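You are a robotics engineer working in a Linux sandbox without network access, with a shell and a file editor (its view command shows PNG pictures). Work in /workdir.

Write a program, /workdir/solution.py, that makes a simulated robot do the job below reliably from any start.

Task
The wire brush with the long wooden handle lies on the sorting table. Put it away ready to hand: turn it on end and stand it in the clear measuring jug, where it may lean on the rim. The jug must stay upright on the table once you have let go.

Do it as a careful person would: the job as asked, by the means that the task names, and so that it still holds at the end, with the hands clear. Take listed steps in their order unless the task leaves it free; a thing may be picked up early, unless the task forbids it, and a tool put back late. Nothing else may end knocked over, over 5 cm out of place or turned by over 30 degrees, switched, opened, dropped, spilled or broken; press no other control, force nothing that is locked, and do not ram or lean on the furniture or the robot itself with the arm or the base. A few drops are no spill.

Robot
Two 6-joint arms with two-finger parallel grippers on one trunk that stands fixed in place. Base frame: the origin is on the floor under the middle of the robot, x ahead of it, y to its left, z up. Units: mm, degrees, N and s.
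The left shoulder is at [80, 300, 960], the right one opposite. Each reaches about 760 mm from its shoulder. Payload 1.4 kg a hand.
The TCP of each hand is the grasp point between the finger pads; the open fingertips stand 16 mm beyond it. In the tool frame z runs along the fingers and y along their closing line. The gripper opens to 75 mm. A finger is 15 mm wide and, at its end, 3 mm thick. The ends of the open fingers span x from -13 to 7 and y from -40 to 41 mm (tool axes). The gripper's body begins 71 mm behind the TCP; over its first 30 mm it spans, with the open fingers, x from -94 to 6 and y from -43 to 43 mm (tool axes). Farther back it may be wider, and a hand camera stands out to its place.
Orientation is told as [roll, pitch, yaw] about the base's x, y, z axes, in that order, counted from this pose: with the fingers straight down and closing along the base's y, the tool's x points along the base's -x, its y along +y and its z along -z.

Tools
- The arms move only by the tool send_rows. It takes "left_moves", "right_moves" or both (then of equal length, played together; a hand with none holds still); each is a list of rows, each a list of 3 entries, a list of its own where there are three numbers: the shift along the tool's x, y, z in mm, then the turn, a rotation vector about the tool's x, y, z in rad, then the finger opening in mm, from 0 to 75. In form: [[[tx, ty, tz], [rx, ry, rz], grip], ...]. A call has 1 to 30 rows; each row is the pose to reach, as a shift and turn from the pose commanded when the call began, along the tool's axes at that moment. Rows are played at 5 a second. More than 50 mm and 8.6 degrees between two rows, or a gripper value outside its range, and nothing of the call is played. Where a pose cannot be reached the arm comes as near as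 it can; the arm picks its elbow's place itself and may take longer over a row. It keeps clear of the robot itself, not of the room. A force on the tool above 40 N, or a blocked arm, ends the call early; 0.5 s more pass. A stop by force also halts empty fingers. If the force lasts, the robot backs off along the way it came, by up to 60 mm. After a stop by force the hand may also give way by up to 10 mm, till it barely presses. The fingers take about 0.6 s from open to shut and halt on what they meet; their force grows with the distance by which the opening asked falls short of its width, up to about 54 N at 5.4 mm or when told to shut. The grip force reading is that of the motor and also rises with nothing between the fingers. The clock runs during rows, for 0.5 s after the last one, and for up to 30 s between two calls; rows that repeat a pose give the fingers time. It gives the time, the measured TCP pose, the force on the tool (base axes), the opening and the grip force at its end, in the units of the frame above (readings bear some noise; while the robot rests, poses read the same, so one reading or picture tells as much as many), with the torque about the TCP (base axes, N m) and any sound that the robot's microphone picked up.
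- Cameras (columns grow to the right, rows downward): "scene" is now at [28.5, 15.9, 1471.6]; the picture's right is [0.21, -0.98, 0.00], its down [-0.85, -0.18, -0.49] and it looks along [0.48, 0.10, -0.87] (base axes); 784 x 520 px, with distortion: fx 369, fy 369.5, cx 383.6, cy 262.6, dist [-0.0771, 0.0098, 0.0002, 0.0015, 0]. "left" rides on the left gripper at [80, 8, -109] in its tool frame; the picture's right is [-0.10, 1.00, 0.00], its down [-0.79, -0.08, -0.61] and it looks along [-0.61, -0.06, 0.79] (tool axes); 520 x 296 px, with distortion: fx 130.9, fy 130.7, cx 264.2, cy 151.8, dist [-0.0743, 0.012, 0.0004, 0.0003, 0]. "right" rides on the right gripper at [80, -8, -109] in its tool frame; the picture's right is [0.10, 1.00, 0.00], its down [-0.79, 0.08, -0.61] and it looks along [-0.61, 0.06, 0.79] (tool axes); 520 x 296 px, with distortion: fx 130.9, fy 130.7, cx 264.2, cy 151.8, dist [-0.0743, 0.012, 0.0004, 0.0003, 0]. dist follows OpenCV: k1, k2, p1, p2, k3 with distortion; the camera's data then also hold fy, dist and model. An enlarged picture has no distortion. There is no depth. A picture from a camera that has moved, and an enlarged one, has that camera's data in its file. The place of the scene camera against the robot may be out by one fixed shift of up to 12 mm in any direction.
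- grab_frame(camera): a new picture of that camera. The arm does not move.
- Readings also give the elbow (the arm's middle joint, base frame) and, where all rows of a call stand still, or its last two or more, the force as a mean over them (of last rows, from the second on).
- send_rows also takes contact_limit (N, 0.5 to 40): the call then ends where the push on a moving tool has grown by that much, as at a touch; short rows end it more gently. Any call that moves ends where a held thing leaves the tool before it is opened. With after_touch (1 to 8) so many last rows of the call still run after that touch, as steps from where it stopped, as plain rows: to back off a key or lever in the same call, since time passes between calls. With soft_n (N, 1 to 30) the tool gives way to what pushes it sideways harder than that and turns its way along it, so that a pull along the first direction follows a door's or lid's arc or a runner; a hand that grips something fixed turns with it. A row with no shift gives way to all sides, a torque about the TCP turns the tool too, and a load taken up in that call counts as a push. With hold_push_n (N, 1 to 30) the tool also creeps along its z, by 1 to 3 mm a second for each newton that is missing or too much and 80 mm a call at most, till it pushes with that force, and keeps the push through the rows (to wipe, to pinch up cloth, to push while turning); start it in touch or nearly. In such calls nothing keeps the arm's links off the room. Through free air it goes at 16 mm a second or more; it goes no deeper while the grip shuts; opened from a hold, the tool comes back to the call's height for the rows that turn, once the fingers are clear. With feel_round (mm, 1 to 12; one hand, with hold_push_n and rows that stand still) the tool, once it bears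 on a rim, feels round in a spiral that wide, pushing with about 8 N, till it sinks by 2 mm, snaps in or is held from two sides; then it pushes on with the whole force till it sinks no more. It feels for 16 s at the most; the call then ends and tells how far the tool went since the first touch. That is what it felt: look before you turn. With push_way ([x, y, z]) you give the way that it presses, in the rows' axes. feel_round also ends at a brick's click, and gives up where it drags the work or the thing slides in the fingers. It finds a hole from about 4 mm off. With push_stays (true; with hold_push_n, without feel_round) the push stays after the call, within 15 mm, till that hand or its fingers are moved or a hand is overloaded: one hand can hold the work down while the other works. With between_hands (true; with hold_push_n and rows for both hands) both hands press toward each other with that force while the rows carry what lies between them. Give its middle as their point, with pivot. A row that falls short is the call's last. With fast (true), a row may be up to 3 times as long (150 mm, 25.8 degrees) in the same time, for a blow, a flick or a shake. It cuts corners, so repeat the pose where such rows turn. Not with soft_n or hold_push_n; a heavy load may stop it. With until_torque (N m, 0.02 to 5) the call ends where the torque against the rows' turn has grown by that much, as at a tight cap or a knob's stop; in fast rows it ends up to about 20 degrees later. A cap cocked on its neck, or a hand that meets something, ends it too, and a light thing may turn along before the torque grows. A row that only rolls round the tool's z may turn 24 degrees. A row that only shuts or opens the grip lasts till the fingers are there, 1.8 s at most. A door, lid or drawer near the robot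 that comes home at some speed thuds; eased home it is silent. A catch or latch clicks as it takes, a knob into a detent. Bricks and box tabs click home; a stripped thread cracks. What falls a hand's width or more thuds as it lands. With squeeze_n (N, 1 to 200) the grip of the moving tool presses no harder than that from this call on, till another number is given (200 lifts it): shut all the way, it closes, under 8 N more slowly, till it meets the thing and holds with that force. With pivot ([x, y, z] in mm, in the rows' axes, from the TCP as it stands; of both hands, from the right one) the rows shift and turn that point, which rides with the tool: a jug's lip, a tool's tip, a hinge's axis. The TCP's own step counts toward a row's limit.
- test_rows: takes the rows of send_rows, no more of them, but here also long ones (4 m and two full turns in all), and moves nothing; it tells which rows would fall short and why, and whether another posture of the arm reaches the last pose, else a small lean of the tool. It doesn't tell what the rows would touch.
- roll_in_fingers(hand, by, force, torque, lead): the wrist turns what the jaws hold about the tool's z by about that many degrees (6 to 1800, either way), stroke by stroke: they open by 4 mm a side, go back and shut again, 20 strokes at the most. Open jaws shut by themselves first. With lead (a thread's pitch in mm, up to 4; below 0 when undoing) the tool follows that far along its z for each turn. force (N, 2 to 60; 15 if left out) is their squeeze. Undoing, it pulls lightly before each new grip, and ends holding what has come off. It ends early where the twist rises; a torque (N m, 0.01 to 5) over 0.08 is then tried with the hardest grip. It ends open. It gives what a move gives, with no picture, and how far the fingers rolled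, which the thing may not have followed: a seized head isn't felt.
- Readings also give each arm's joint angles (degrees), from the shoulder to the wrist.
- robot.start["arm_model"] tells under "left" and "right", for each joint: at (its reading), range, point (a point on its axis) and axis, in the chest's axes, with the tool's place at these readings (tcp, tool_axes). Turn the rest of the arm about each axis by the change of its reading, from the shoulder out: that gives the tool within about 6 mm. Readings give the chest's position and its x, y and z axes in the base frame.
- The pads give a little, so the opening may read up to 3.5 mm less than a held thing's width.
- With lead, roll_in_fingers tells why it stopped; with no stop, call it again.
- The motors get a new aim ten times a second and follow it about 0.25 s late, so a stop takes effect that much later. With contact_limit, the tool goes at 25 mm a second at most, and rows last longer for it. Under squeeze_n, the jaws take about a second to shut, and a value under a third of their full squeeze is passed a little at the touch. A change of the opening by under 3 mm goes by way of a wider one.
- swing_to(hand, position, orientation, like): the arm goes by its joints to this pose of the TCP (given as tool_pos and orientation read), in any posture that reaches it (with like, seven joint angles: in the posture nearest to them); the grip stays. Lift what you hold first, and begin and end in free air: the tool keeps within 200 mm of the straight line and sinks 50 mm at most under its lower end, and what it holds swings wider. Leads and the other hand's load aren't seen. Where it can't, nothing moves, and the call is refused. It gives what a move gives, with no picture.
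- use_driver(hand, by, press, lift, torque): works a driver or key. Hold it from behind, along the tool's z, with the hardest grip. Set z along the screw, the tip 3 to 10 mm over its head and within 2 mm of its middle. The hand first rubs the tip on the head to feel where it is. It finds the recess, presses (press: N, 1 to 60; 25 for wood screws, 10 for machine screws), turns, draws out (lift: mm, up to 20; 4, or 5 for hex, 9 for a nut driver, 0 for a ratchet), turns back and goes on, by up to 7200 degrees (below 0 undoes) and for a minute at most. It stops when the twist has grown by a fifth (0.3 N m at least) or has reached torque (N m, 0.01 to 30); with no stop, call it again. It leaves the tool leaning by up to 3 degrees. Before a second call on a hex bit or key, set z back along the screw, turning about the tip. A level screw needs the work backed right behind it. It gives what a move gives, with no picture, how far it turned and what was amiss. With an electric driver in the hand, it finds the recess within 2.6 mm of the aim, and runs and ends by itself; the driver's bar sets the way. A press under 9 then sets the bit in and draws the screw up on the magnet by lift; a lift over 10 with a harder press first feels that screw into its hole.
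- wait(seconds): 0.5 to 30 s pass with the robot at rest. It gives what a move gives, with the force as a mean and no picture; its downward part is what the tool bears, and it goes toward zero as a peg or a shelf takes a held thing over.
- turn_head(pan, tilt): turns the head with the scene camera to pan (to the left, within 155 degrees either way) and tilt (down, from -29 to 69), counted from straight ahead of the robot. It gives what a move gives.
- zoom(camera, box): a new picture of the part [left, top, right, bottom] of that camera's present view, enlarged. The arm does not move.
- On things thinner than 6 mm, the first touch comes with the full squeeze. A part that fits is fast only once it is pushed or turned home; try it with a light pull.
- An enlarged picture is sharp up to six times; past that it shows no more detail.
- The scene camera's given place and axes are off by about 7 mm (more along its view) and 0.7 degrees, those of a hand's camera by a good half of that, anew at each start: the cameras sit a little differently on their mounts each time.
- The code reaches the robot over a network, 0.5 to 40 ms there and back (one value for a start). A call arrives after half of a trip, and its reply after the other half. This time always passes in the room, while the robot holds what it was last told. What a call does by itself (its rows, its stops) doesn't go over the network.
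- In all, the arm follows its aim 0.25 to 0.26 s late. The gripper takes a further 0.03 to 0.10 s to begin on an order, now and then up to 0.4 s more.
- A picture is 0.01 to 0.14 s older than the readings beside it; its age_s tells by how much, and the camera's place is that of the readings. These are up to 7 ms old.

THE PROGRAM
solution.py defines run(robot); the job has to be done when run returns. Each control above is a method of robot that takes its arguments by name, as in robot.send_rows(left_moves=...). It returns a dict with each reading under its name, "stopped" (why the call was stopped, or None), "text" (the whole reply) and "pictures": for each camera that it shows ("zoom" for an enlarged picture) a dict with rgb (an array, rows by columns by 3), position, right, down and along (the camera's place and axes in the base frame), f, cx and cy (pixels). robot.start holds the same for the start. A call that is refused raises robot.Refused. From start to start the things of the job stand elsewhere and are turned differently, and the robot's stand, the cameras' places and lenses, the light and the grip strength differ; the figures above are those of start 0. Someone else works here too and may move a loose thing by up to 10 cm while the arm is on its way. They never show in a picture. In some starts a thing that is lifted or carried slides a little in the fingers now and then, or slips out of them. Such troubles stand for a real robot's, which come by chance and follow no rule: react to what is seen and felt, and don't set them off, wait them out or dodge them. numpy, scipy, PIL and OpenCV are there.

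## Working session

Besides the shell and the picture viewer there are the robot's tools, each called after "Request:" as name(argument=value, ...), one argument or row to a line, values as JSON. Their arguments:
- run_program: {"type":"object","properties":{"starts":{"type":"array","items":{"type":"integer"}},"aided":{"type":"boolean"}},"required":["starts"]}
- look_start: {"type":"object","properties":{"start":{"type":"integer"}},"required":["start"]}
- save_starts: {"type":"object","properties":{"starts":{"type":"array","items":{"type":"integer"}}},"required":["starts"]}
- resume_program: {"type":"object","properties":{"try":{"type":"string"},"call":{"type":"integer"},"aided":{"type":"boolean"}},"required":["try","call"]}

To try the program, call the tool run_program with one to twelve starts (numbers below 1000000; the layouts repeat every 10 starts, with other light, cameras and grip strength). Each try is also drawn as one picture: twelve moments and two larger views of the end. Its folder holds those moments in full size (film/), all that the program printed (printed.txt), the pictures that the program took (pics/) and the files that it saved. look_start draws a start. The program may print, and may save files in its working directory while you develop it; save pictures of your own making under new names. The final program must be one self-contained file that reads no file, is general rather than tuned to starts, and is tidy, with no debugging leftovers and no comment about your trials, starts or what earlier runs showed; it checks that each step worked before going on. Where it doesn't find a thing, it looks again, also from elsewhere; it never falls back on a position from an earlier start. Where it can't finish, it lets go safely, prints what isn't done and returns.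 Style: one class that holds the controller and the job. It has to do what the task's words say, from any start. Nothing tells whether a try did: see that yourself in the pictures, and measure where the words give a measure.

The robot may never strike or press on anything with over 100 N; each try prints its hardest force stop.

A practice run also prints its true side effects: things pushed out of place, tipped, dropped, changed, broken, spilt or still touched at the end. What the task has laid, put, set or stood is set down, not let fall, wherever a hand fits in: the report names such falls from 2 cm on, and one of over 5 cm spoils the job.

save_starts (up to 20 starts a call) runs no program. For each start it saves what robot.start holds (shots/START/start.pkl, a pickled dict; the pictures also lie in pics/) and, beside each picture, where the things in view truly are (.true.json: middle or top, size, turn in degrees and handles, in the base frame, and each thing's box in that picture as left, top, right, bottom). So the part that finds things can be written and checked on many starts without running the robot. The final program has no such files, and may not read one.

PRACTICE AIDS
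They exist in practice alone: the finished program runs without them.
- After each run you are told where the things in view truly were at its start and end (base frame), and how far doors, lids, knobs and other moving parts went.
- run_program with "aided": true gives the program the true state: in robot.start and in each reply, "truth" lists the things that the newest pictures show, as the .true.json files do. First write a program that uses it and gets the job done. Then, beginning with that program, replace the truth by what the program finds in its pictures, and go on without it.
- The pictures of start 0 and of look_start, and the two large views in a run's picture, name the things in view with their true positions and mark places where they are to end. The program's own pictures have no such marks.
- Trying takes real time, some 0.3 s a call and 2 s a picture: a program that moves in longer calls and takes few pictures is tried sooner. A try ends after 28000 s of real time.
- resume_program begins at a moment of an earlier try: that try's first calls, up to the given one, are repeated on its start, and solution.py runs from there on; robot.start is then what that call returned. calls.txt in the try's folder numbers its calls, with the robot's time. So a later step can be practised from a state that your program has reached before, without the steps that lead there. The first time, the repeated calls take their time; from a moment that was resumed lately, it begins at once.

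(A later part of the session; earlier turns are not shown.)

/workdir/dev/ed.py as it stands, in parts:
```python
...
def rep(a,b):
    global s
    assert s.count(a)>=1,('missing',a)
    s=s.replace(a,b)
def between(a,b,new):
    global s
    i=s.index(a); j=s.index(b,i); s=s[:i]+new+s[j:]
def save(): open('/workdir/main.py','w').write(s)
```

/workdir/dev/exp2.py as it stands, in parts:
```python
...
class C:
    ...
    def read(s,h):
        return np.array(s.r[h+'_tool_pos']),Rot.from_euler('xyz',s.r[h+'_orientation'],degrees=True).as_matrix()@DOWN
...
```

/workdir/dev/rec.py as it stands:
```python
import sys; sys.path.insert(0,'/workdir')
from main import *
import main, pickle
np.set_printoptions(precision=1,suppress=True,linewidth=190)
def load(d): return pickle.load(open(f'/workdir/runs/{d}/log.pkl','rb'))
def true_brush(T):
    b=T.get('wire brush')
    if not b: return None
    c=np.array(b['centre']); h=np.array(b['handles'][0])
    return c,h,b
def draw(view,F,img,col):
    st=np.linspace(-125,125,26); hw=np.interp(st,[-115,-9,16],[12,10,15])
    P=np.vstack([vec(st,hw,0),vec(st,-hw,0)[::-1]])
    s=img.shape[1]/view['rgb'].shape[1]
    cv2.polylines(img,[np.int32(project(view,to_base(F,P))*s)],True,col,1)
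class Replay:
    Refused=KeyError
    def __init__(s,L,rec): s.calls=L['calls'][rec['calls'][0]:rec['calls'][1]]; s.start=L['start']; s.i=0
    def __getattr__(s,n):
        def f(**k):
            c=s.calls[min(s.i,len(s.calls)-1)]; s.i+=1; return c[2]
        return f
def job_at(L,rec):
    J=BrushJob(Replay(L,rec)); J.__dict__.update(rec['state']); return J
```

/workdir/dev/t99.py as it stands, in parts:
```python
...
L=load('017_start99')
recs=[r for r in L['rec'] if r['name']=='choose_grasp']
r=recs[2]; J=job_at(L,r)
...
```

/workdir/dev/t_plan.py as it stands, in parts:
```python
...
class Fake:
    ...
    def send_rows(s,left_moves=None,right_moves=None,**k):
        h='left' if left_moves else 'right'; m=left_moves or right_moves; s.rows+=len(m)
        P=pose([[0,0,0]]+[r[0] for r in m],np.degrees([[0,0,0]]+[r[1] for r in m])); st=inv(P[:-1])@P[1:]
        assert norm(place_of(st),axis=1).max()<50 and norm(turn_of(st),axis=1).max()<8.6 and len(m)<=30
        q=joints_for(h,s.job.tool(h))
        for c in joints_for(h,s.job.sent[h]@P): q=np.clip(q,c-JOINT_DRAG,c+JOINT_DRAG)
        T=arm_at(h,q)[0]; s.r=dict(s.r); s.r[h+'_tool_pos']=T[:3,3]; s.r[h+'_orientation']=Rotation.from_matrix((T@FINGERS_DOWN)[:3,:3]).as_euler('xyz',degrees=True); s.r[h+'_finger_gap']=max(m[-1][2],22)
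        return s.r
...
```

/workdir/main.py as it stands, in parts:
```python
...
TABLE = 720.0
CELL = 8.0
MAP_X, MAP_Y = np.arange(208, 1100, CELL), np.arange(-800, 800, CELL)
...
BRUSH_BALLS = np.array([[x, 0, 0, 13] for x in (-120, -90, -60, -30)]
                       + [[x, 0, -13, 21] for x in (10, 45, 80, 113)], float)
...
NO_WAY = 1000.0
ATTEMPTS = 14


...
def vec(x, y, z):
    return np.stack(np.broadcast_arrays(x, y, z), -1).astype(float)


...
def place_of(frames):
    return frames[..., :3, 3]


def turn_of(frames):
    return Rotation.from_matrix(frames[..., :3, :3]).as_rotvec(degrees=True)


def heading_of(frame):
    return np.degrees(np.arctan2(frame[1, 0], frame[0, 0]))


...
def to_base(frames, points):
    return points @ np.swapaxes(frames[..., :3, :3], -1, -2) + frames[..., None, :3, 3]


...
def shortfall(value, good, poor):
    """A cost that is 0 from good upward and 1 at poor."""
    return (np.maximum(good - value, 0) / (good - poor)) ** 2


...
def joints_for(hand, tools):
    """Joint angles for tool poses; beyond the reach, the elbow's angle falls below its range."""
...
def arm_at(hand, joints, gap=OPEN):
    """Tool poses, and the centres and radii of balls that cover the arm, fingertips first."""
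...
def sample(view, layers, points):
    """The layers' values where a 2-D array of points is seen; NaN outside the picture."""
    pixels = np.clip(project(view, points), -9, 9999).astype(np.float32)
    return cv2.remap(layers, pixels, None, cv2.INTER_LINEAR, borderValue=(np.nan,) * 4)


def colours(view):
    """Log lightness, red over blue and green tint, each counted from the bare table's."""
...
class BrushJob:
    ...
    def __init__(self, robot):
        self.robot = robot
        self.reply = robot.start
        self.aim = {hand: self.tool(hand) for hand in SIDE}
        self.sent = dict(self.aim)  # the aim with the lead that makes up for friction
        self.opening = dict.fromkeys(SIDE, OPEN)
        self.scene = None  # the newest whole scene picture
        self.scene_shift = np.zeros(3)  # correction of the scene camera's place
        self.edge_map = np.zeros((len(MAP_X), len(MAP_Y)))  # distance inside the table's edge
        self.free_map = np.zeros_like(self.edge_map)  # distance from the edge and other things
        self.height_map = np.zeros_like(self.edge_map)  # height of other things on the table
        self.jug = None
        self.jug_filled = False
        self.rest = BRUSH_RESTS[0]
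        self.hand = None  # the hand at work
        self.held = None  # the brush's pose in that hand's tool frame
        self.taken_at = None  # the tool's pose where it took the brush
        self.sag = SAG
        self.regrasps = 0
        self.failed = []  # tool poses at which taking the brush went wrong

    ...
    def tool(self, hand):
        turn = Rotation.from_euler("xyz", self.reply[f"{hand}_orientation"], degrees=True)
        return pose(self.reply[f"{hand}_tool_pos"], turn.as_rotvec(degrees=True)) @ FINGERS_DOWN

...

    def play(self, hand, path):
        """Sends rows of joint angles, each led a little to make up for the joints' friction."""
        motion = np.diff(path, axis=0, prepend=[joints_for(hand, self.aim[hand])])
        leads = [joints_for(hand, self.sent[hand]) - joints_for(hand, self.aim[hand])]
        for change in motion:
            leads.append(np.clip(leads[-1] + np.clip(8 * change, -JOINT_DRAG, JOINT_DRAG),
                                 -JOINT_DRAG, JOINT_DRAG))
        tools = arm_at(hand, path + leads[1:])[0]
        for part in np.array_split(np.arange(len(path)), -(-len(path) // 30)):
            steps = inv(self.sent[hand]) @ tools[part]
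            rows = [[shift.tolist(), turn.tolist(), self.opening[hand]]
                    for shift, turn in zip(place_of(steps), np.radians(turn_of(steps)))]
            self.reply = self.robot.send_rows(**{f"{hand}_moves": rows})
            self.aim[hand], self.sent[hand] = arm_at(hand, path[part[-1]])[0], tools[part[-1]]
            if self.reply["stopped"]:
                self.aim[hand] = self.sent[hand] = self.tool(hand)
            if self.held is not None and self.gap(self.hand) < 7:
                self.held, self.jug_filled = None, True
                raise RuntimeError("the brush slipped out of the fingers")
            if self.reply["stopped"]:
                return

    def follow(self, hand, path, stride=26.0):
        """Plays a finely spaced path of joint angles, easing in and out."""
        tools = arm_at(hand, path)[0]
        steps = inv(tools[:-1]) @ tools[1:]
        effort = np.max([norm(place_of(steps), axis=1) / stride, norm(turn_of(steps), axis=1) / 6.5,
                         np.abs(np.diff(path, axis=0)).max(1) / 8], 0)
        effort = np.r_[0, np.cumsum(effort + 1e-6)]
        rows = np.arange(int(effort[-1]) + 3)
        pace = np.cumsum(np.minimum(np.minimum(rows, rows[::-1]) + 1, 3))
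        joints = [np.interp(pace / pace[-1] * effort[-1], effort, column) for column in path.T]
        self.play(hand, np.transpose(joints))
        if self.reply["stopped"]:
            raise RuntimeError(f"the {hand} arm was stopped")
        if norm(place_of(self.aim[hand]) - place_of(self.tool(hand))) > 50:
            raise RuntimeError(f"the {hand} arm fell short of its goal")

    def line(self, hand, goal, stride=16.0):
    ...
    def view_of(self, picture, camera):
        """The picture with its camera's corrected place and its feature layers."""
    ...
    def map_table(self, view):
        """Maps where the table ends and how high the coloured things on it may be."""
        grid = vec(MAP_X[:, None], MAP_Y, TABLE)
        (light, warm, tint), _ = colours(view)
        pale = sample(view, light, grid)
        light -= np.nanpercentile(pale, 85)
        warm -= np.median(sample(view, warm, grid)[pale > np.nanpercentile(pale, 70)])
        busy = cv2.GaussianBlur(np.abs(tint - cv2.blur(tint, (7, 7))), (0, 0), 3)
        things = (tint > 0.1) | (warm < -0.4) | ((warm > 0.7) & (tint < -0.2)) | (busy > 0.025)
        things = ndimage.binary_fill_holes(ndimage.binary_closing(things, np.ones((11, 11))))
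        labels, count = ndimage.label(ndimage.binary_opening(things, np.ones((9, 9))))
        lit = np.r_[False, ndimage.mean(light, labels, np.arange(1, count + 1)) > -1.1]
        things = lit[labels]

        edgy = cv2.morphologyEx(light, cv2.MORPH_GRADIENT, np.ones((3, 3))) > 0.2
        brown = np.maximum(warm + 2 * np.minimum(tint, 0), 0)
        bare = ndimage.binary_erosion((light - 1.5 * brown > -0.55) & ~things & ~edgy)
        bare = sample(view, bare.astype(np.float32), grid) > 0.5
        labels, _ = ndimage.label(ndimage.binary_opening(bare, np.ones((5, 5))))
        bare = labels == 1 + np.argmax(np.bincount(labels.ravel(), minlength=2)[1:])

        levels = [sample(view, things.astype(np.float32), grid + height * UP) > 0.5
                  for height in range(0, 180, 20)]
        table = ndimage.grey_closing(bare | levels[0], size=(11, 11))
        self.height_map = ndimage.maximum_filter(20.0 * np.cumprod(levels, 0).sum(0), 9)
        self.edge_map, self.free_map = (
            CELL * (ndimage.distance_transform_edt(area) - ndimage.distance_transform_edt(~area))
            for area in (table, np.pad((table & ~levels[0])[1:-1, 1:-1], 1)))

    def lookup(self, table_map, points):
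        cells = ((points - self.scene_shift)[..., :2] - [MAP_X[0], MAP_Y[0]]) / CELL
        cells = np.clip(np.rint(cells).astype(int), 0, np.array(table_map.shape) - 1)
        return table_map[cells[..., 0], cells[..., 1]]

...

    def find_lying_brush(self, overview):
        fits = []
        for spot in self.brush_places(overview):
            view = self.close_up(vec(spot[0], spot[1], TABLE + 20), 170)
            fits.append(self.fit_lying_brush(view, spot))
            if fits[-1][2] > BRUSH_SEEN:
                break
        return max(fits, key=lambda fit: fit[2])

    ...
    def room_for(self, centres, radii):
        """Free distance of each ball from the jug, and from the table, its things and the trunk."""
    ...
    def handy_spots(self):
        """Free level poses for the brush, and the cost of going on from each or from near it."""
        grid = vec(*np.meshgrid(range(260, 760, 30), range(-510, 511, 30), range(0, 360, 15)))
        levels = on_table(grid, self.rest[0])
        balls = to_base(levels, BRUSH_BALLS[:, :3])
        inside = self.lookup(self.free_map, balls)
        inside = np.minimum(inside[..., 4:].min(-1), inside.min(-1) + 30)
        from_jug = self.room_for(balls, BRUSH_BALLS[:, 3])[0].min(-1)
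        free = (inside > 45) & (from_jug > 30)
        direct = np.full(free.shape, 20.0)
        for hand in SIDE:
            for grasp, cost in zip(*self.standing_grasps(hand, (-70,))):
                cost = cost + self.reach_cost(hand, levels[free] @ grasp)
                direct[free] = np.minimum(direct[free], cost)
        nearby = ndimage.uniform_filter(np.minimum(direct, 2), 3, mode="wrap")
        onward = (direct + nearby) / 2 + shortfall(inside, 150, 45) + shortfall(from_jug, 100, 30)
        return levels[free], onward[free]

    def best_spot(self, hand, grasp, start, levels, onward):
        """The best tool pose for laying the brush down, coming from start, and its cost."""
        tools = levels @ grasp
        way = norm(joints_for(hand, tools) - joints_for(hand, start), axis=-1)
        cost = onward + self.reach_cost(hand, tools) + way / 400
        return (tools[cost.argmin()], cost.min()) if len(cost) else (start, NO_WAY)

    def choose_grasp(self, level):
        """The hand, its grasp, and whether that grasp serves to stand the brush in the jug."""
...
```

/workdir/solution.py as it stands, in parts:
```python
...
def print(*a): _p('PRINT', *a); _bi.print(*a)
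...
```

```bash
cd /workdir/dev; cat > slow.py <<'E'
from rec import *
import glob,os,re
for d in sorted(glob.glob('/workdir/runs/0[01][0-9]_*')):
    if not os.path.exists(d+'/log.txt') or d.split('/')[-1]<'006': continue
    dur=(os.path.getmtime(d+'/log.txt')-os.path.getmtime(d+'/solution.py'))/60
    txt=open(d+'/log.txt').read()
    P=[(m[1],float(m[0]),*map(int,m[2].split())) for m in re.findall(r'#\d+ t([\d.]+) ([lr]) n\d+ \[([-\d ]+)\]',txt)]
    if not P: continue
    low=[p for p in P if p[4]<800]
    far=max(low,key=lambda p:p[3]) if low else None
    print(d.split('/')[-1],f'{dur:5.1f} min T={P[-1][1]:.0f}',far)
E
python slow.py; python - <<'E'
import json,glob
for s in (0,7,9):
    t=json.load(open(glob.glob(f'/workdir/shots/{s}/pics/*scene.true.json')[0]))
    t=t if isinstance(t,list) else t.get('things',t)
    print(s,[(x['name'],x.get('centre')) for x in t])
E
```

```text
006_start20   1.0 min T=28 ('r', 26.5, 660, -116, 746)
006_start22  43.0 min T=141 ('r', 80.7, 325, 248, 759)
006_start25   1.8 min T=53 ('r', 21.5, 575, -157, 750)
006_start26   4.4 min T=146 ('r', 39.1, 538, -109, 747)
006_start27   0.9 min T=26 ('l', 22.4, 523, 52, 748)
006_start28   2.8 min T=84 ('r', 38.0, 504, -209, 748)
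006_start29   1.1 min T=33 ('l', 25.9, 620, 6, 749)
006_start30  93.9 min T=204 ('l', 163.9, 273, 302, 747)
007_start20   3.4 min T=109 ('r', 42.8, 415, 156, 754)
007_start22   2.3 min T=74 ('r', 40.4, 639, -324, 747)
007_start27   2.7 min T=91 ('l', 56.0, 429, 185, 791)
007_start29  37.1 min T=94 ('l', 37.1, 348, 252, 745)
007_start34  26.1 min T=111 ('l', 79.4, 274, 226, 749)
007_start35   2.2 min T=55 ('r', 24.4, 592, -152, 749)
007_start37  37.8 min T=98 ('l', 37.6, 357, 359, 743)
007_start39   6.5 min T=226 ('l', 58.8, 553, 168, 793)
008_start40 183.6 min T=373 ('l', 307.6, 438, 211, 759)
008_start41   2.2 min T=57 ('r', 22.1, 519, -215, 746)
008_start42   2.5 min T=64 ('r', 22.1, 569, -322, 797)
008_start43   2.5 min T=64 ('r', 25.9, 419, -136, 747)
008_start44  31.5 min T=103 ('l', 68.2, 295, 270, 746)
008_start46   3.9 min T=119 ('r', 42.8, 518, -253, 744)
008_start47  42.1 min T=103 ('l', 38.9, 371, 328, 755)
008_start49  39.7 min T=128 ('l', 66.0, 381, 256, 757)
013_start102   3.8 min T=125 ('r', 78.3, 495, -125, 741)
013_start109  40.1 min T=116 ('l', 38.5, 346, 236, 758)
013_start135   2.1 min T=67 ('r', 26.4, 572, -162, 746)
013_start165   2.5 min T=70 ('r', 25.4, 576, -155, 747)
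013_start166   4.4 min T=162 ('r', 45.8, 613, -113, 748)
013_start173   3.3 min T=106 ('r', 27.2, 417, -133, 746)
013_start178   2.2 min T=70 ('r', 22.9, 536, -238, 746)
013_start40   4.4 min T=144 ('r', 65.3, 454, 201, 749)
014_start103   2.8 min T=78 ('r', 28.8, 395, -85, 749)
014_start127   4.5 min T=143 ('l', 71.6, 373, 294, 754)
014_start148   2.8 min T=88 ('r', 40.9, 512, -200, 744)
014_start156   4.4 min T=145 ('r', 23.8, 534, -179, 748)
014_start159  41.2 min T=121 ('l', 39.4, 348, 241, 744)
014_start50  39.4 min T=126 ('r', 47.1, 397, 202, 754)
014_start51   2.4 min T=68 ('r', 23.4, 511, -214, 747)
014_start52   2.6 min T=72 ('r', 23.7, 574, -320, 745)
014_start53   4.6 min T=138 ('r', 90.7, 517, -140, 746)
014_start54  24.0 min T=109 ('l', 66.9, 260, 307, 746)
014_start55   3.0 min T=89 ('r', 44.4, 614, -238, 746)
014_start57  36.5 min T=114 ('l', 38.8, 374, 291, 763)
015_start60  10.8 min T=150 ('r', 51.8, 709, -103, 772)
015_start66   8.4 min T=116 ('r', 30.1, 493, -186, 789)
015_start67  64.6 min T=161 ('l', 92.7, 372, 304, 761)
015_start69  15.3 min T=228 ('l', 50.2, 569, 5, 792)
016_start69  80.5 min T=136 ('l', 67.6, 388, 277, 757)
017_start70  62.0 min T=90 ('r', 42.0, 420, 199, 748)
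017_start77  76.5 min T=99 ('l', 39.6, 379, 329, 754)
017_start79  75.2 min T=154 ('l', 100.8, 367, 279, 763)
017_start80  62.7 min T=89 ('r', 43.8, 384, 209, 750)
017_start87  88.8 min T=106 ('l', 37.0, 374, 321, 759)
017_start89  79.2 min T=97 ('l', 35.4, 349, 266, 757)
017_start90  76.1 min T=94 ('r', 43.7, 391, 203, 750)
017_start99  95.3 min T=237 ('l', 171.1, 370, 249, 791)
0 [('wire brush', [711.0, -139.0, 740.0]), ('measuring jug', [493.0, -4.0, 792.0]), ('buckle', [419.0, 491.0, 744.0]), ('buckle', [490.0, 486.0, 745.0]), ('buckle', [383.0, 525.0, 751.0]), ('buckle', [447.0, 525.0, 754.0]), ('buckle', [323.0, 531.0, 740.0]), ('buckle', [529.0, 524.0, 745.0]), ('buckle', [355.0, 566.0, 762.0]), ('buckle', [570.0, 494.0, 739.0]), ('buckle', [492.0, 553.0, 752.0]), ('buckle', [419.0, 613.0, 775.0]), ('buckle', [598.0, 528.0, 745.0]), ('buckle', [322.0, 604.0, 757.0]), ('buckle', [548.0, 570.0, 746.0]), ('buckle', [472.0, 609.0, 769.0])]
7 [('wire brush', [604.0, 14.0, 740.0]), ('measuring jug', [503.0, -71.0, 792.0]), ('buckle', [419.0, 562.0, 744.0]), ('buckle', [490.0, 556.0, 745.0]), ('buckle', [383.0, 596.0, 751.0]), ('buckle', [447.0, 595.0, 754.0]), ('buckle', [323.0, 601.0, 740.0]), ('buckle', [570.0, 564.0, 739.0]), ('buckle', [529.0, 595.0, 745.0]), ('buckle', [492.0, 624.0, 752.0]), ('buckle', [355.0, 637.0, 762.0]), ('buckle', [598.0, 598.0, 745.0]), ('buckle', [548.0, 640.0, 746.0]), ('buckle', [419.0, 684.0, 775.0]), ('buckle', [322.0, 675.0, 757.0]), ('buckle', [472.0, 679.0, 769.0])]
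9 [('wire brush', [646.0, -1.0, 740.0]), ('measuring jug', [511.0, -87.0, 792.0]), ('buckle', [384.0, 527.0, 744.0]), ('buckle', [455.0, 521.0, 745.0]), ('buckle', [411.0, 560.0, 754.0]), ('buckle', [348.0, 560.0, 751.0]), ('buckle', [534.0, 529.0, 739.0]), ('buckle', [494.0, 559.0, 745.0]), ('buckle', [456.0, 588.0, 752.0]), ('buckle', [287.0, 566.0, 740.0]), ('buckle', [320.0, 601.0, 762.0]), ('buckle', [562.0, 563.0, 745.0]), ('buckle', [512.0, 605.0, 746.0]), ('buckle', [437.0, 644.0, 769.0]), ('buckle', [383.0, 648.0, 775.0]), ('buckle', [317.0, 626.0, 736.0])]
```

```bash
cd /workdir; cd dev; cat > topv.py <<'E'
from rec import *
import sys
ims=[]
for run in sys.argv[1:]:
    L=load(run)
    r=[r for r in L['rec'] if r['name']=='choose_grasp'][0]; J=job_at(L,r)
    xs=np.arange(850,150,-1.6); ys=np.arange(650,-350,-1.6)
    g=vec(xs[:,None],ys,TABLE)
    im=np.nan_to_num(sample(J.scene,J.scene['rgb'].astype(np.float32),g)).astype(np.uint8)[...,::-1].copy()
    f=J.lookup(J.free_map,g)
    cs,_=cv2.findContours((f>0).astype(np.uint8),cv2.RETR_LIST,cv2.CHAIN_APPROX_NONE); cv2.drawContours(im,cs,-1,(0,255,0),1)
    px=lambda p:(int((650-p[1])/1.6),int((850-p[0])/1.6))
    for x in range(200,850,100):
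        for y in range(-300,650,100): cv2.circle(im,px((x,y)),2 if y else 3,(255,0,0),-1)
    for r in L['rec']:
        if r['name']=='find_lying_brush':
            a,b=to_base(r['out'][0],np.array([[-133.,0,0],[133,0,0]])); cv2.arrowedLine(im,px(a),px(b),(0,0,255),2)
    cv2.putText(im,run,(5,15),0,.5,(255,255,255),1)
    ims.append(im)
cv2.imwrite('/tmp/top.png',np.vstack([np.hstack(ims[i:i+2]) for i in range(0,len(ims),2)]))
E
python topv.py 017_start70 013_start40 017_start77 014_start127 017_start89 014_start54
```

```text
(no output)
```

View /tmp/top.png

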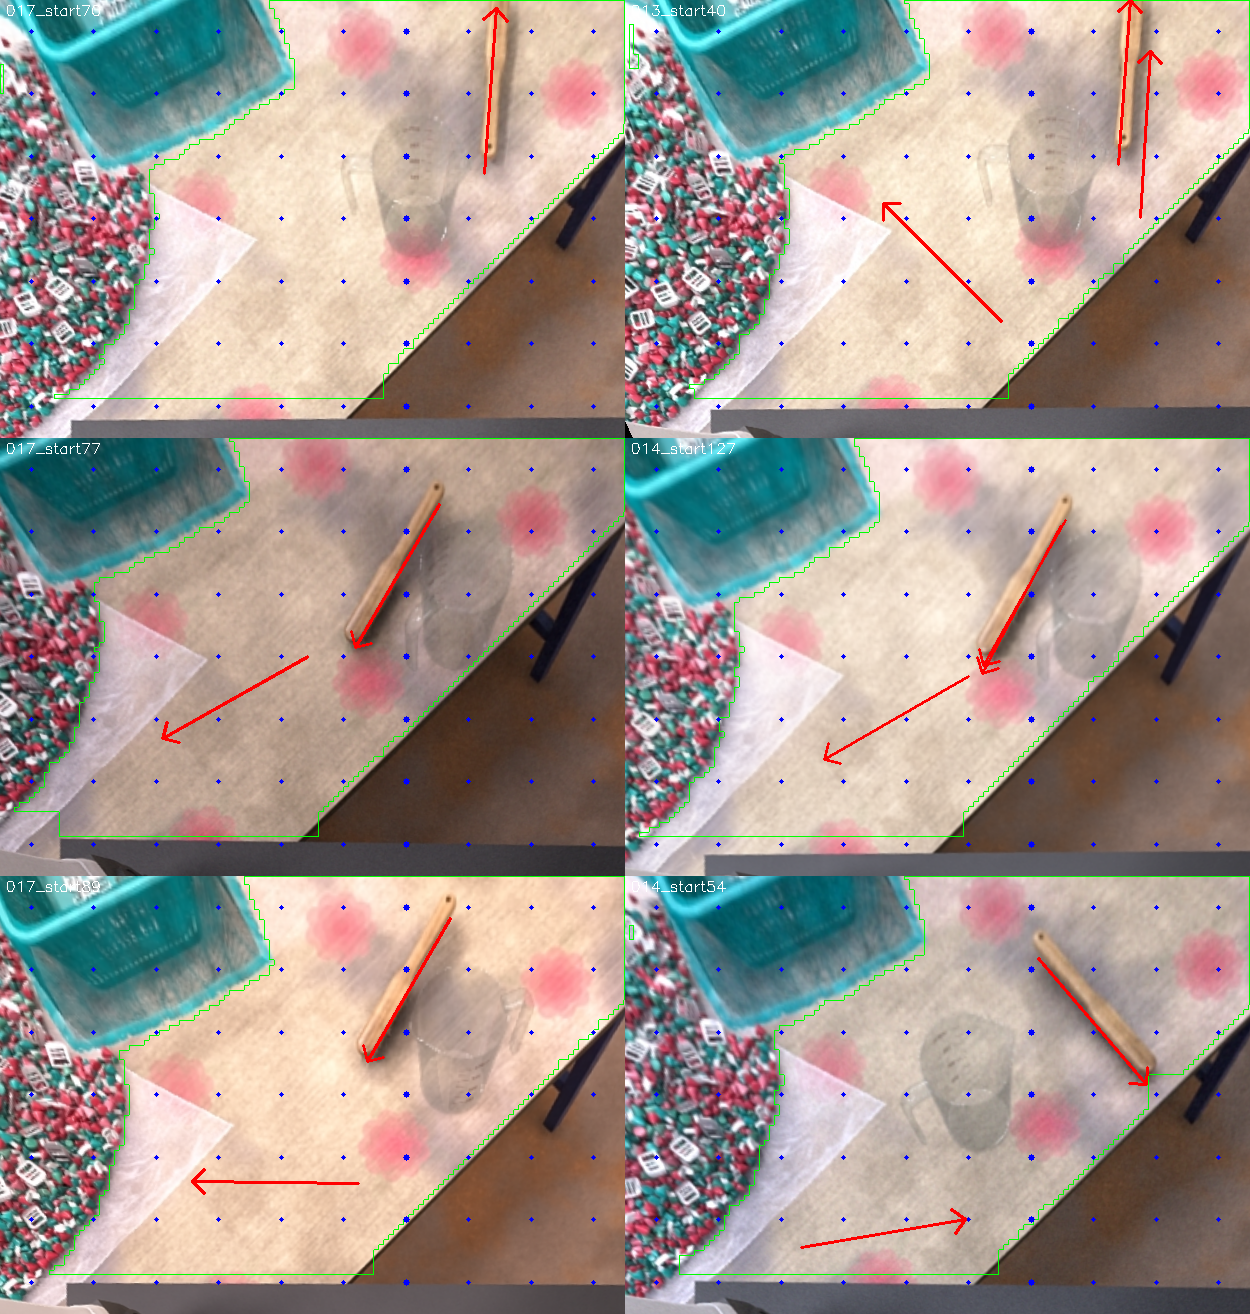

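```bash
cd /workdir/dev; cat ed.py; cat > e1.py <<'E'
from ed import *
# maps
rep('''        self.height_map = np.zeros_like(self.edge_map)  # height of other things on the table
''','''        self.thing_map = np.zeros_like(self.edge_map)  # distance from other things alone
        self.height_map = np.zeros_like(self.edge_map)  # height of other things on the table
''')
rep('''        self.edge_map, self.free_map = (
            CELL * (ndimage.distance_transform_edt(area) - ndimage.distance_transform_edt(~area))
            for area in (table, np.pad((table & ~levels[0])[1:-1, 1:-1], 1)))
''','''        self.edge_map, self.free_map, self.thing_map = (
            CELL * (ndimage.distance_transform_edt(area) - ndimage.distance_transform_edt(~area))
            for area in (table, np.pad((table & ~levels[0])[1:-1, 1:-1], 1), ~levels[0]))
''')
rep('''        return levels[free], onward[free]
''','''        onward += shortfall(self.lookup(self.thing_map, balls).min(-1), 260, 130)
        return levels[free], onward[free]
''')
save()
E
python e1.py; cat > spots.py <<'E'
from rec import *
import sys,time
ims=[]
for run in sys.argv[1:]:
    L=load(run)
    r=[r for r in L['rec'] if r['name']=='choose_grasp'][0]; J=job_at(L,r)
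    J.map_table(J.view_of(J.scene,'scene')); level=r['args'][0]
    t0=time.time(); hand,grasp,serves=J.choose_grasp(level)
    xs=np.arange(850,150,-1.6); ys=np.arange(650,-350,-1.6)
    g=vec(xs[:,None],ys,TABLE)
    im=np.nan_to_num(sample(J.scene,J.scene['rgb'].astype(np.float32),g)).astype(np.uint8)[...,::-1].copy()
    px=lambda p:(int((650-p[1])/1.6),int((850-p[0])/1.6))
    def arrow(F,col): a,b=to_base(F,np.array([[-133.,0,0],[133,0,0]])); cv2.arrowedLine(im,px(a),px(b),col,2)
    def handd(h,t,col):
        _,c,rad=arm_at(h,joints_for(h,t))
        for a,b in zip(c[:19],rad): cv2.circle(im,px(a),int(b/1.6),col,1)
        return (J.lookup(J.thing_map,c[:19])-rad[:19]).min()
    arrow(level,(0,0,255)); msg=''
    if not serves:
        goal,cost=J.best_spot(hand,grasp,level@grasp,*J.handy_spots()); l2=goal@inv(grasp); arrow(l2,(255,0,0)); d1=handd(hand,goal,(255,128,0))
        J.regrasps=1; h2,g2,s2=J.choose_grasp(l2); d2=handd(h2,l2@g2,(0,160,0))
        b=to_base(l2,BRUSH_BALLS[:,:3])
        msg=f'{l2[:2,3]} {heading_of(l2):.0f} cost {cost:.2f} then {h2} {s2} things: brush {J.lookup(J.thing_map,b).min():.0f} hand {d1:.0f} {d2:.0f} edge {J.lookup(J.edge_map,b)[[0,4,7]]} jug {J.room_for(b,BRUSH_BALLS[:,3])[0].min():.0f}'
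    print(run,hand,serves,msg)
    cv2.putText(im,run,(5,15),0,.5,(255,255,255),1); ims.append(im)
cv2.imwrite('/tmp/top.png',np.vstack([np.hstack(ims[i:i+2]) for i in range(0,len(ims),2)]))
E
time python spots.py 017_start70 017_start80 017_start77 017_start89 014_start54 014_start156
```

```text
s=open('/workdir/main.py').read()
def rep(a,b):
    global s
    assert s.count(a)>=1,('missing',a)
    s=s.replace(a,b)
def between(a,b,new):
    global s
    i=s.index(a); j=s.index(b,i); s=s[:i]+new+s[j:]
def save(): open('/workdir/main.py','w').write(s)
017_start70 right False [410. 180.] 45 cost 1.36 then left True things: brush 145 hand 221 232 edge [ 96.3 220.7 322.5] jug 97
017_start80 right False [410. 180.] 45 cost 1.19 then left True things: brush 160 hand 231 245 edge [ 96.3 220.7 322.5] jug 93
017_start77 left False [410. 210.] 135 cost 0.62 then left True things: brush 248 hand 149 215 edge [170.1 164.1 171.8] jug 111
017_start89 left False [410. 210.] 135 cost 0.85 then left True things: brush 193 hand 90 156 edge [232.  226.6 253. ] jug 115
014_start54 right False [ 590. -180.] -60 cost 2.52 then right True things: brush 305 hand 255 226 edge [112.   64.   56.6] jug 90
014_start156 right False [ 560. -330.] -90 cost 1.22 then right True things: brush 288 hand 196 220 edge [96. 96. 96.] jug 288
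real	0m10.028s
user	0m9.967s
sys	0m0.140s
```

View /tmp/top.png

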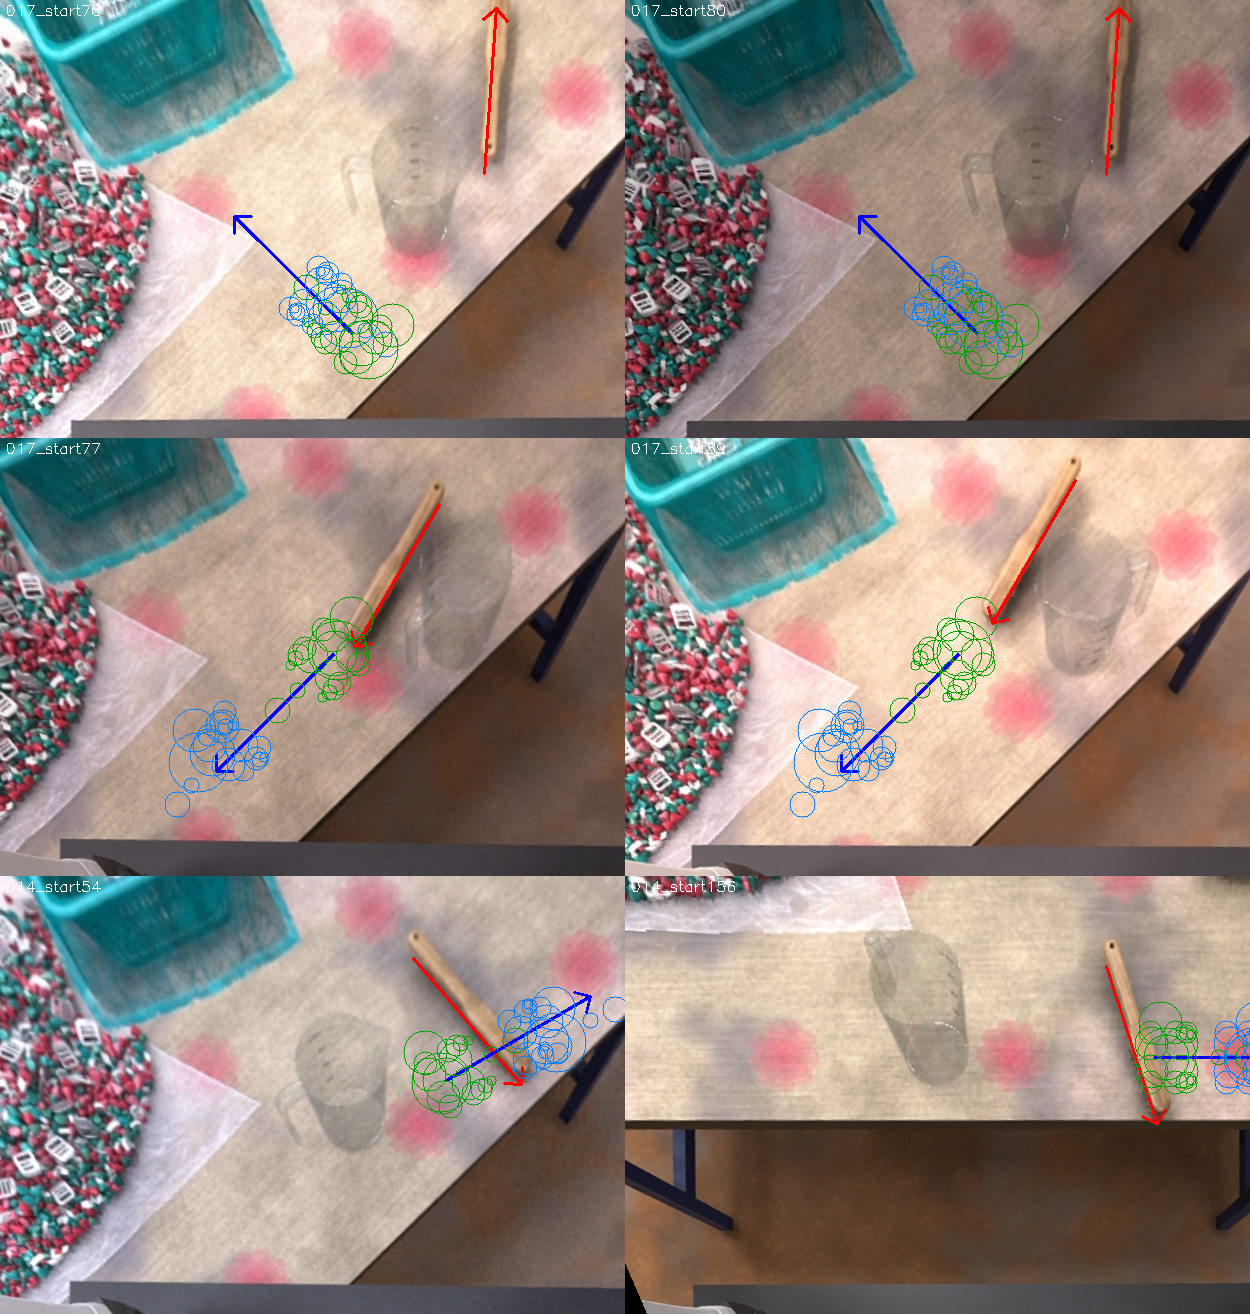

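```bash
cd /workdir/dev; cat > sheet.py <<'E'
from rec import *
import sys,time
ims=[]
for run in sys.argv[1:]:
    L=load(run)
    r=[r for r in L['rec'] if r['name']=='choose_grasp'][0]; J=job_at(L,r)
    view=J.view_of(J.scene,'scene'); J.map_table(view)
    grid = vec(MAP_X[:, None], MAP_Y, TABLE)
    (light, warm, tint), _ = colours(view)
    pale = sample(view, light, grid)
    light -= np.nanpercentile(pale, 85)
    W=sample(view,warm,grid); Lg=sample(view,light,grid)
    W-=np.nanmedian(W[J.free_map>0])
    rgb=np.nan_to_num(sample(view,view['rgb'].astype(np.float32),grid)).astype(np.uint8)[...,::-1]
    w=np.clip(128+600*np.nan_to_num(W),0,255).astype(np.uint8)
    m=ndimage.binary_opening((W<-0.1)&(Lg>-0.5),np.ones((3,3)))
    m=ndimage.binary_dilation(J.thing_map<0,mask=m,iterations=30)
    o=rgb.copy(); o[m]=(o[m]*0.4+[150,0,0]).astype(np.uint8)
    im=np.hstack([x[::-1,::-1][25:,15:160] for x in (rgb,np.dstack([w]*3),o)])
    ims.append(cv2.resize(im,None,fx=1.6,fy=1.6))
cv2.imwrite('/tmp/top.png',np.vstack([np.hstack(ims[i:i+2]) for i in range(0,len(ims),2)]))
E
time python sheet.py 017_start70 017_start80 017_start77 017_start89 014_start54 014_start156 013_start109 013_start102 013_start166 013_start178 013_start165 014_start103 014_start159 014_start51
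```

```text
real	0m3.928s
user	0m3.198s
sys	0m0.239s
```

View /tmp/top.png

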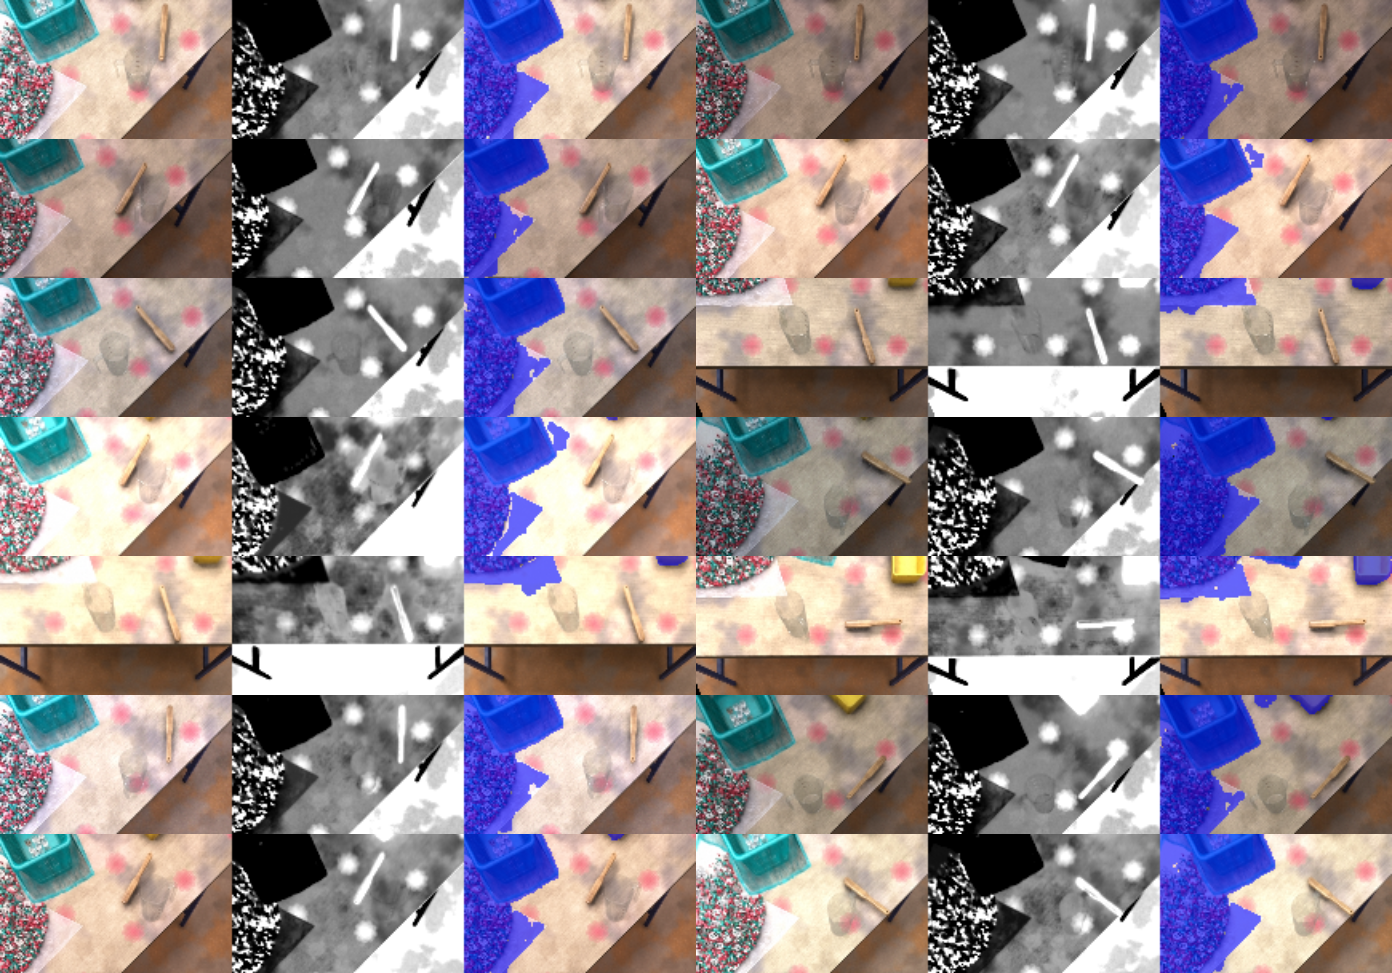

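```bash
cd /workdir/dev; cat > e2.py <<'E'
from ed import *
rep('''        self.edge_map, self.free_map, self.thing_map = (
            CELL * (ndimage.distance_transform_edt(area) - ndimage.distance_transform_edt(~area))
            for area in (table, np.pad((table & ~levels[0])[1:-1, 1:-1], 1), ~levels[0]))
''','''        hue = sample(view, warm, grid)
        sheet = ndimage.binary_opening(hue < np.median(hue[bare]) - 0.09, np.ones((3, 3)))
        covered = ndimage.binary_dilation(levels[0], mask=sheet & table, iterations=30)
        self.edge_map, self.free_map, self.cover_map = (
            CELL * (ndimage.distance_transform_edt(area) - ndimage.distance_transform_edt(~area))
            for area in (table, np.pad((table & ~levels[0])[1:-1, 1:-1], 1), ~covered))
''')
rep('''self.thing_map = np.zeros_like(self.edge_map)  # distance from other things alone''','''self.cover_map = np.zeros_like(self.edge_map)  # distance from other things and their sheets''')
rep('''shortfall(self.lookup(self.thing_map, balls).min(-1), 260, 130)''','''shortfall(self.lookup(self.cover_map, balls).min(-1), 120, 10)''')
rep('''"""Maps where the table ends and how high the coloured things on it may be."""''','''"""Maps where the table ends, where it is covered and how high the things on it may be."""''')

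# broken-off calls
rep('''ATTEMPTS = 14
''','''ROWS_PER_CALL = 15
ATTEMPTS = 14
''')
between('''        for part in np.array_split(np.arange(len(path)), -(-len(path) // 30)):''','''            if self.reply["stopped"]:
                self.aim[hand] = self.sent''','''        for part in np.array_split(np.arange(len(path)), -(-len(path) // ROWS_PER_CALL)):
            self.send(hand, tools[part])
            self.aim[hand] = arm_at(hand, path[part[-1]])[0]
''')
rep('''    def play(self, hand, path):
''','''    def send(self, hand, tools):
        """Sends tool poses as rows; after a refusal, reads how far the arm has got."""
        steps = inv(self.sent[hand]) @ tools
        rows = [[shift.tolist(), turn.tolist(), self.opening[hand]]
                for shift, turn in zip(place_of(steps), np.radians(turn_of(steps)))]
        try:
            self.reply = self.robot.send_rows(**{f"{hand}_moves": rows})
        except self.robot.Refused:
            self.reply = self.robot.wait(seconds=0.5)
            stages = np.concatenate([tools[::-1], [self.sent[hand]]])
            misses = norm(joints_for(hand, stages) - joints_for(hand, self.tool(hand)), axis=1)
            if misses[0] > misses.min() + 1:
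                self.aim[hand] = self.sent[hand] = stages[misses.argmin()]
                raise
        self.sent[hand] = tools[-1]

    def play(self, hand, path):
''')
rep('''            raise RuntimeError(f"the {hand} arm fell short of its goal")
''','''            self.aim[hand] = self.sent[hand] = self.tool(hand)
            raise RuntimeError(f"the {hand} arm fell short of its goal")
''')
save()
E
python e2.py; sed -i 's/thing_map/cover_map/g' spots.py;  python spots.py 017_start70 017_start80 017_start77 017_start89 014_start54 014_start156 013_start109 013_start166; grep -h "fell short\|was stopped" -B2 ../runs/00[5-9]*/log.txt ../runs/01[0-6]*/log.txt | cut -c1-330 | head -20
```

```text
017_start70 right False [320. 180.] 90 cost 1.22 then left True things: brush 57 hand 110 159 edge [ 68.8 175.5 273.6] jug 110
017_start80 right False [320. 180.] 90 cost 1.12 then left True things: brush 68 hand 116 165 edge [ 67.9 168.2 265.9] jug 107
017_start77 left False [380. 240.] 120 cost 0.56 then left True things: brush 108 hand -18 120 edge [136.2 169.7 212.6] jug 123
017_start89 left False [410. 210.] 135 cost 0.75 then left True things: brush 75 hand -28 62 edge [232.  226.6 253. ] jug 115
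014_start54 right False [ 590. -180.] -60 cost 2.52 then right True things: brush 305 hand 255 226 edge [112.   64.   56.6] jug 90
014_start156 right False [ 560. -330.] -90 cost 1.22 then right True things: brush 288 hand 196 220 edge [96. 96. 96.] jug 288
013_start109 left False [440. 150.] -135 cost 0.82 then left True things: brush 91 hand 112 31 edge [328.1 198.1  96.3] jug 117
013_start166 right False [ 560. -330.] -90 cost 1.22 then right True things: brush 296 hand 204 222 edge [96. 96. 96.] jug 285
PRINT Setback: the brush slipped out of the fingers.
  #31 t45.8 r n4 [ 675 -181  810] F[0 0 1] g0.0 {'stopped': 'stopped in row 2 (right hand): the held thing left the tool; the commanded pose is now the measured one', 'stopped in row 2 (right hand)': 'the held thing left the tool; the commanded pose is now the measured one'}
PRINT Setback: the right arm was stopped: stopped in row 2 (right hand): the held thing left the tool; the commanded pose is now the measured one.
--
  #59 t91.7 r n3 [611 -88 877] F[-20  -7  -4] g64.4 {'right hand out of reach, approached as far as the arm can': "row 2 (row 2: the arm can't take that pose from this posture; short by 11.0 mm and 0.0 degrees)"}
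  #60 t92.8 r n7 [586 -99 827] F[-13  -4  -5] g64.4 JUG [490  -3 792] y84 t0 z720 {'stopped': 'stopped in row 2 (right hand): the force on the tool passed its limit at 40 N (the readings are from after the stop); the commanded pose is now the measured one', 'stops so far': '1, the hardest at 40 N', 'stopped in row 2 (right hand)
PRINT Setback: the right hand was stopped: stopped in row 2 (right hand): the force on the tool passed its limit at 40 N (the readings are from after the stop); the commanded pose is now the measured one.
--
  #70 t109.5 r n3 [619 -83 898] F[-16  -6  -4] g64.4 {'right hand out of reach, approached as far as the arm can': 'row 1 (row 1: the arm is stretched; short by 4.0 mm and 0.0 degrees)', 'stops so far': '1, the hardest at 40 N'}
  #71 t110.5 r n8 [606 -82 850] F[11  5 -1] g64.4 {'stopped': 'stopped in row 3 (right hand): the force on the tool passed its limit at 40 N (the readings are from after the stop); the commanded pose is now the measured one', 'right hand out of reach, approached as far as the arm can': 'row 3 (row 3: the arm is stretched; short 
PRINT Setback: the right hand was stopped: stopped in row 3 (right hand): the force on the tool passed its limit at 40 N (the readings are from after the stop); the commanded pose is now the measured one.
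--
  #80 t126.3 r n3 [623 -82 918] F[-6 -4  0] g64.4 {'right hand out of reach, approached as far as the arm can': "row 1 (row 1: the arm can't take that pose from this posture; short by 5.0 mm and 0.0 degrees)", 'stops so far': '2, the hardest at 40 N'}
  #81 t127.7 r n9 [593 -90 835] F[-1  0 -3] g64.4 {'stopped': 'stopped in row 3 (right hand): the force on the tool passed its limit at 40 N (the readings are from after the stop); the commanded pose is now the measured one', 'stops so far': '3, the hardest at 40 N', 'stopped in row 3 (right hand)': 'the force on the tool passed
PRINT Setback: the right hand was stopped: stopped in row 3 (right hand): the force on the tool passed its limit at 40 N (the readings are from after the stop); the commanded pose is now the measured one.
--
  #91 t144.4 r n3 [624 -83 918] F[-10  -5  -2] g64.4 {'right hand out of reach, approached as far as the arm can': "row 1 (row 1: the arm can't take that pose from this posture; short by 6.0 mm and 0.0 degrees)", 'stops so far': '3, the hardest at 40 N'}
  #92 t145.4 r n9 [606 -86 848] F[11  4 -2] g64.4 {'stopped': 'stopped in row 3 (right hand): the force on the tool passed its limit at 40 N (the readings are from after the stop); the commanded pose is now the measured one', 'stops so far': '4, the hardest at 40 N', 'stopped in row 3 (right hand)': 'the force on the tool passed
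PRINT Setback: the right hand was stopped: stopped in row 3 (right hand): the force on the tool passed its limit at 40 N (the readings are from after the stop); the commanded pose is now the measured one.
--
```

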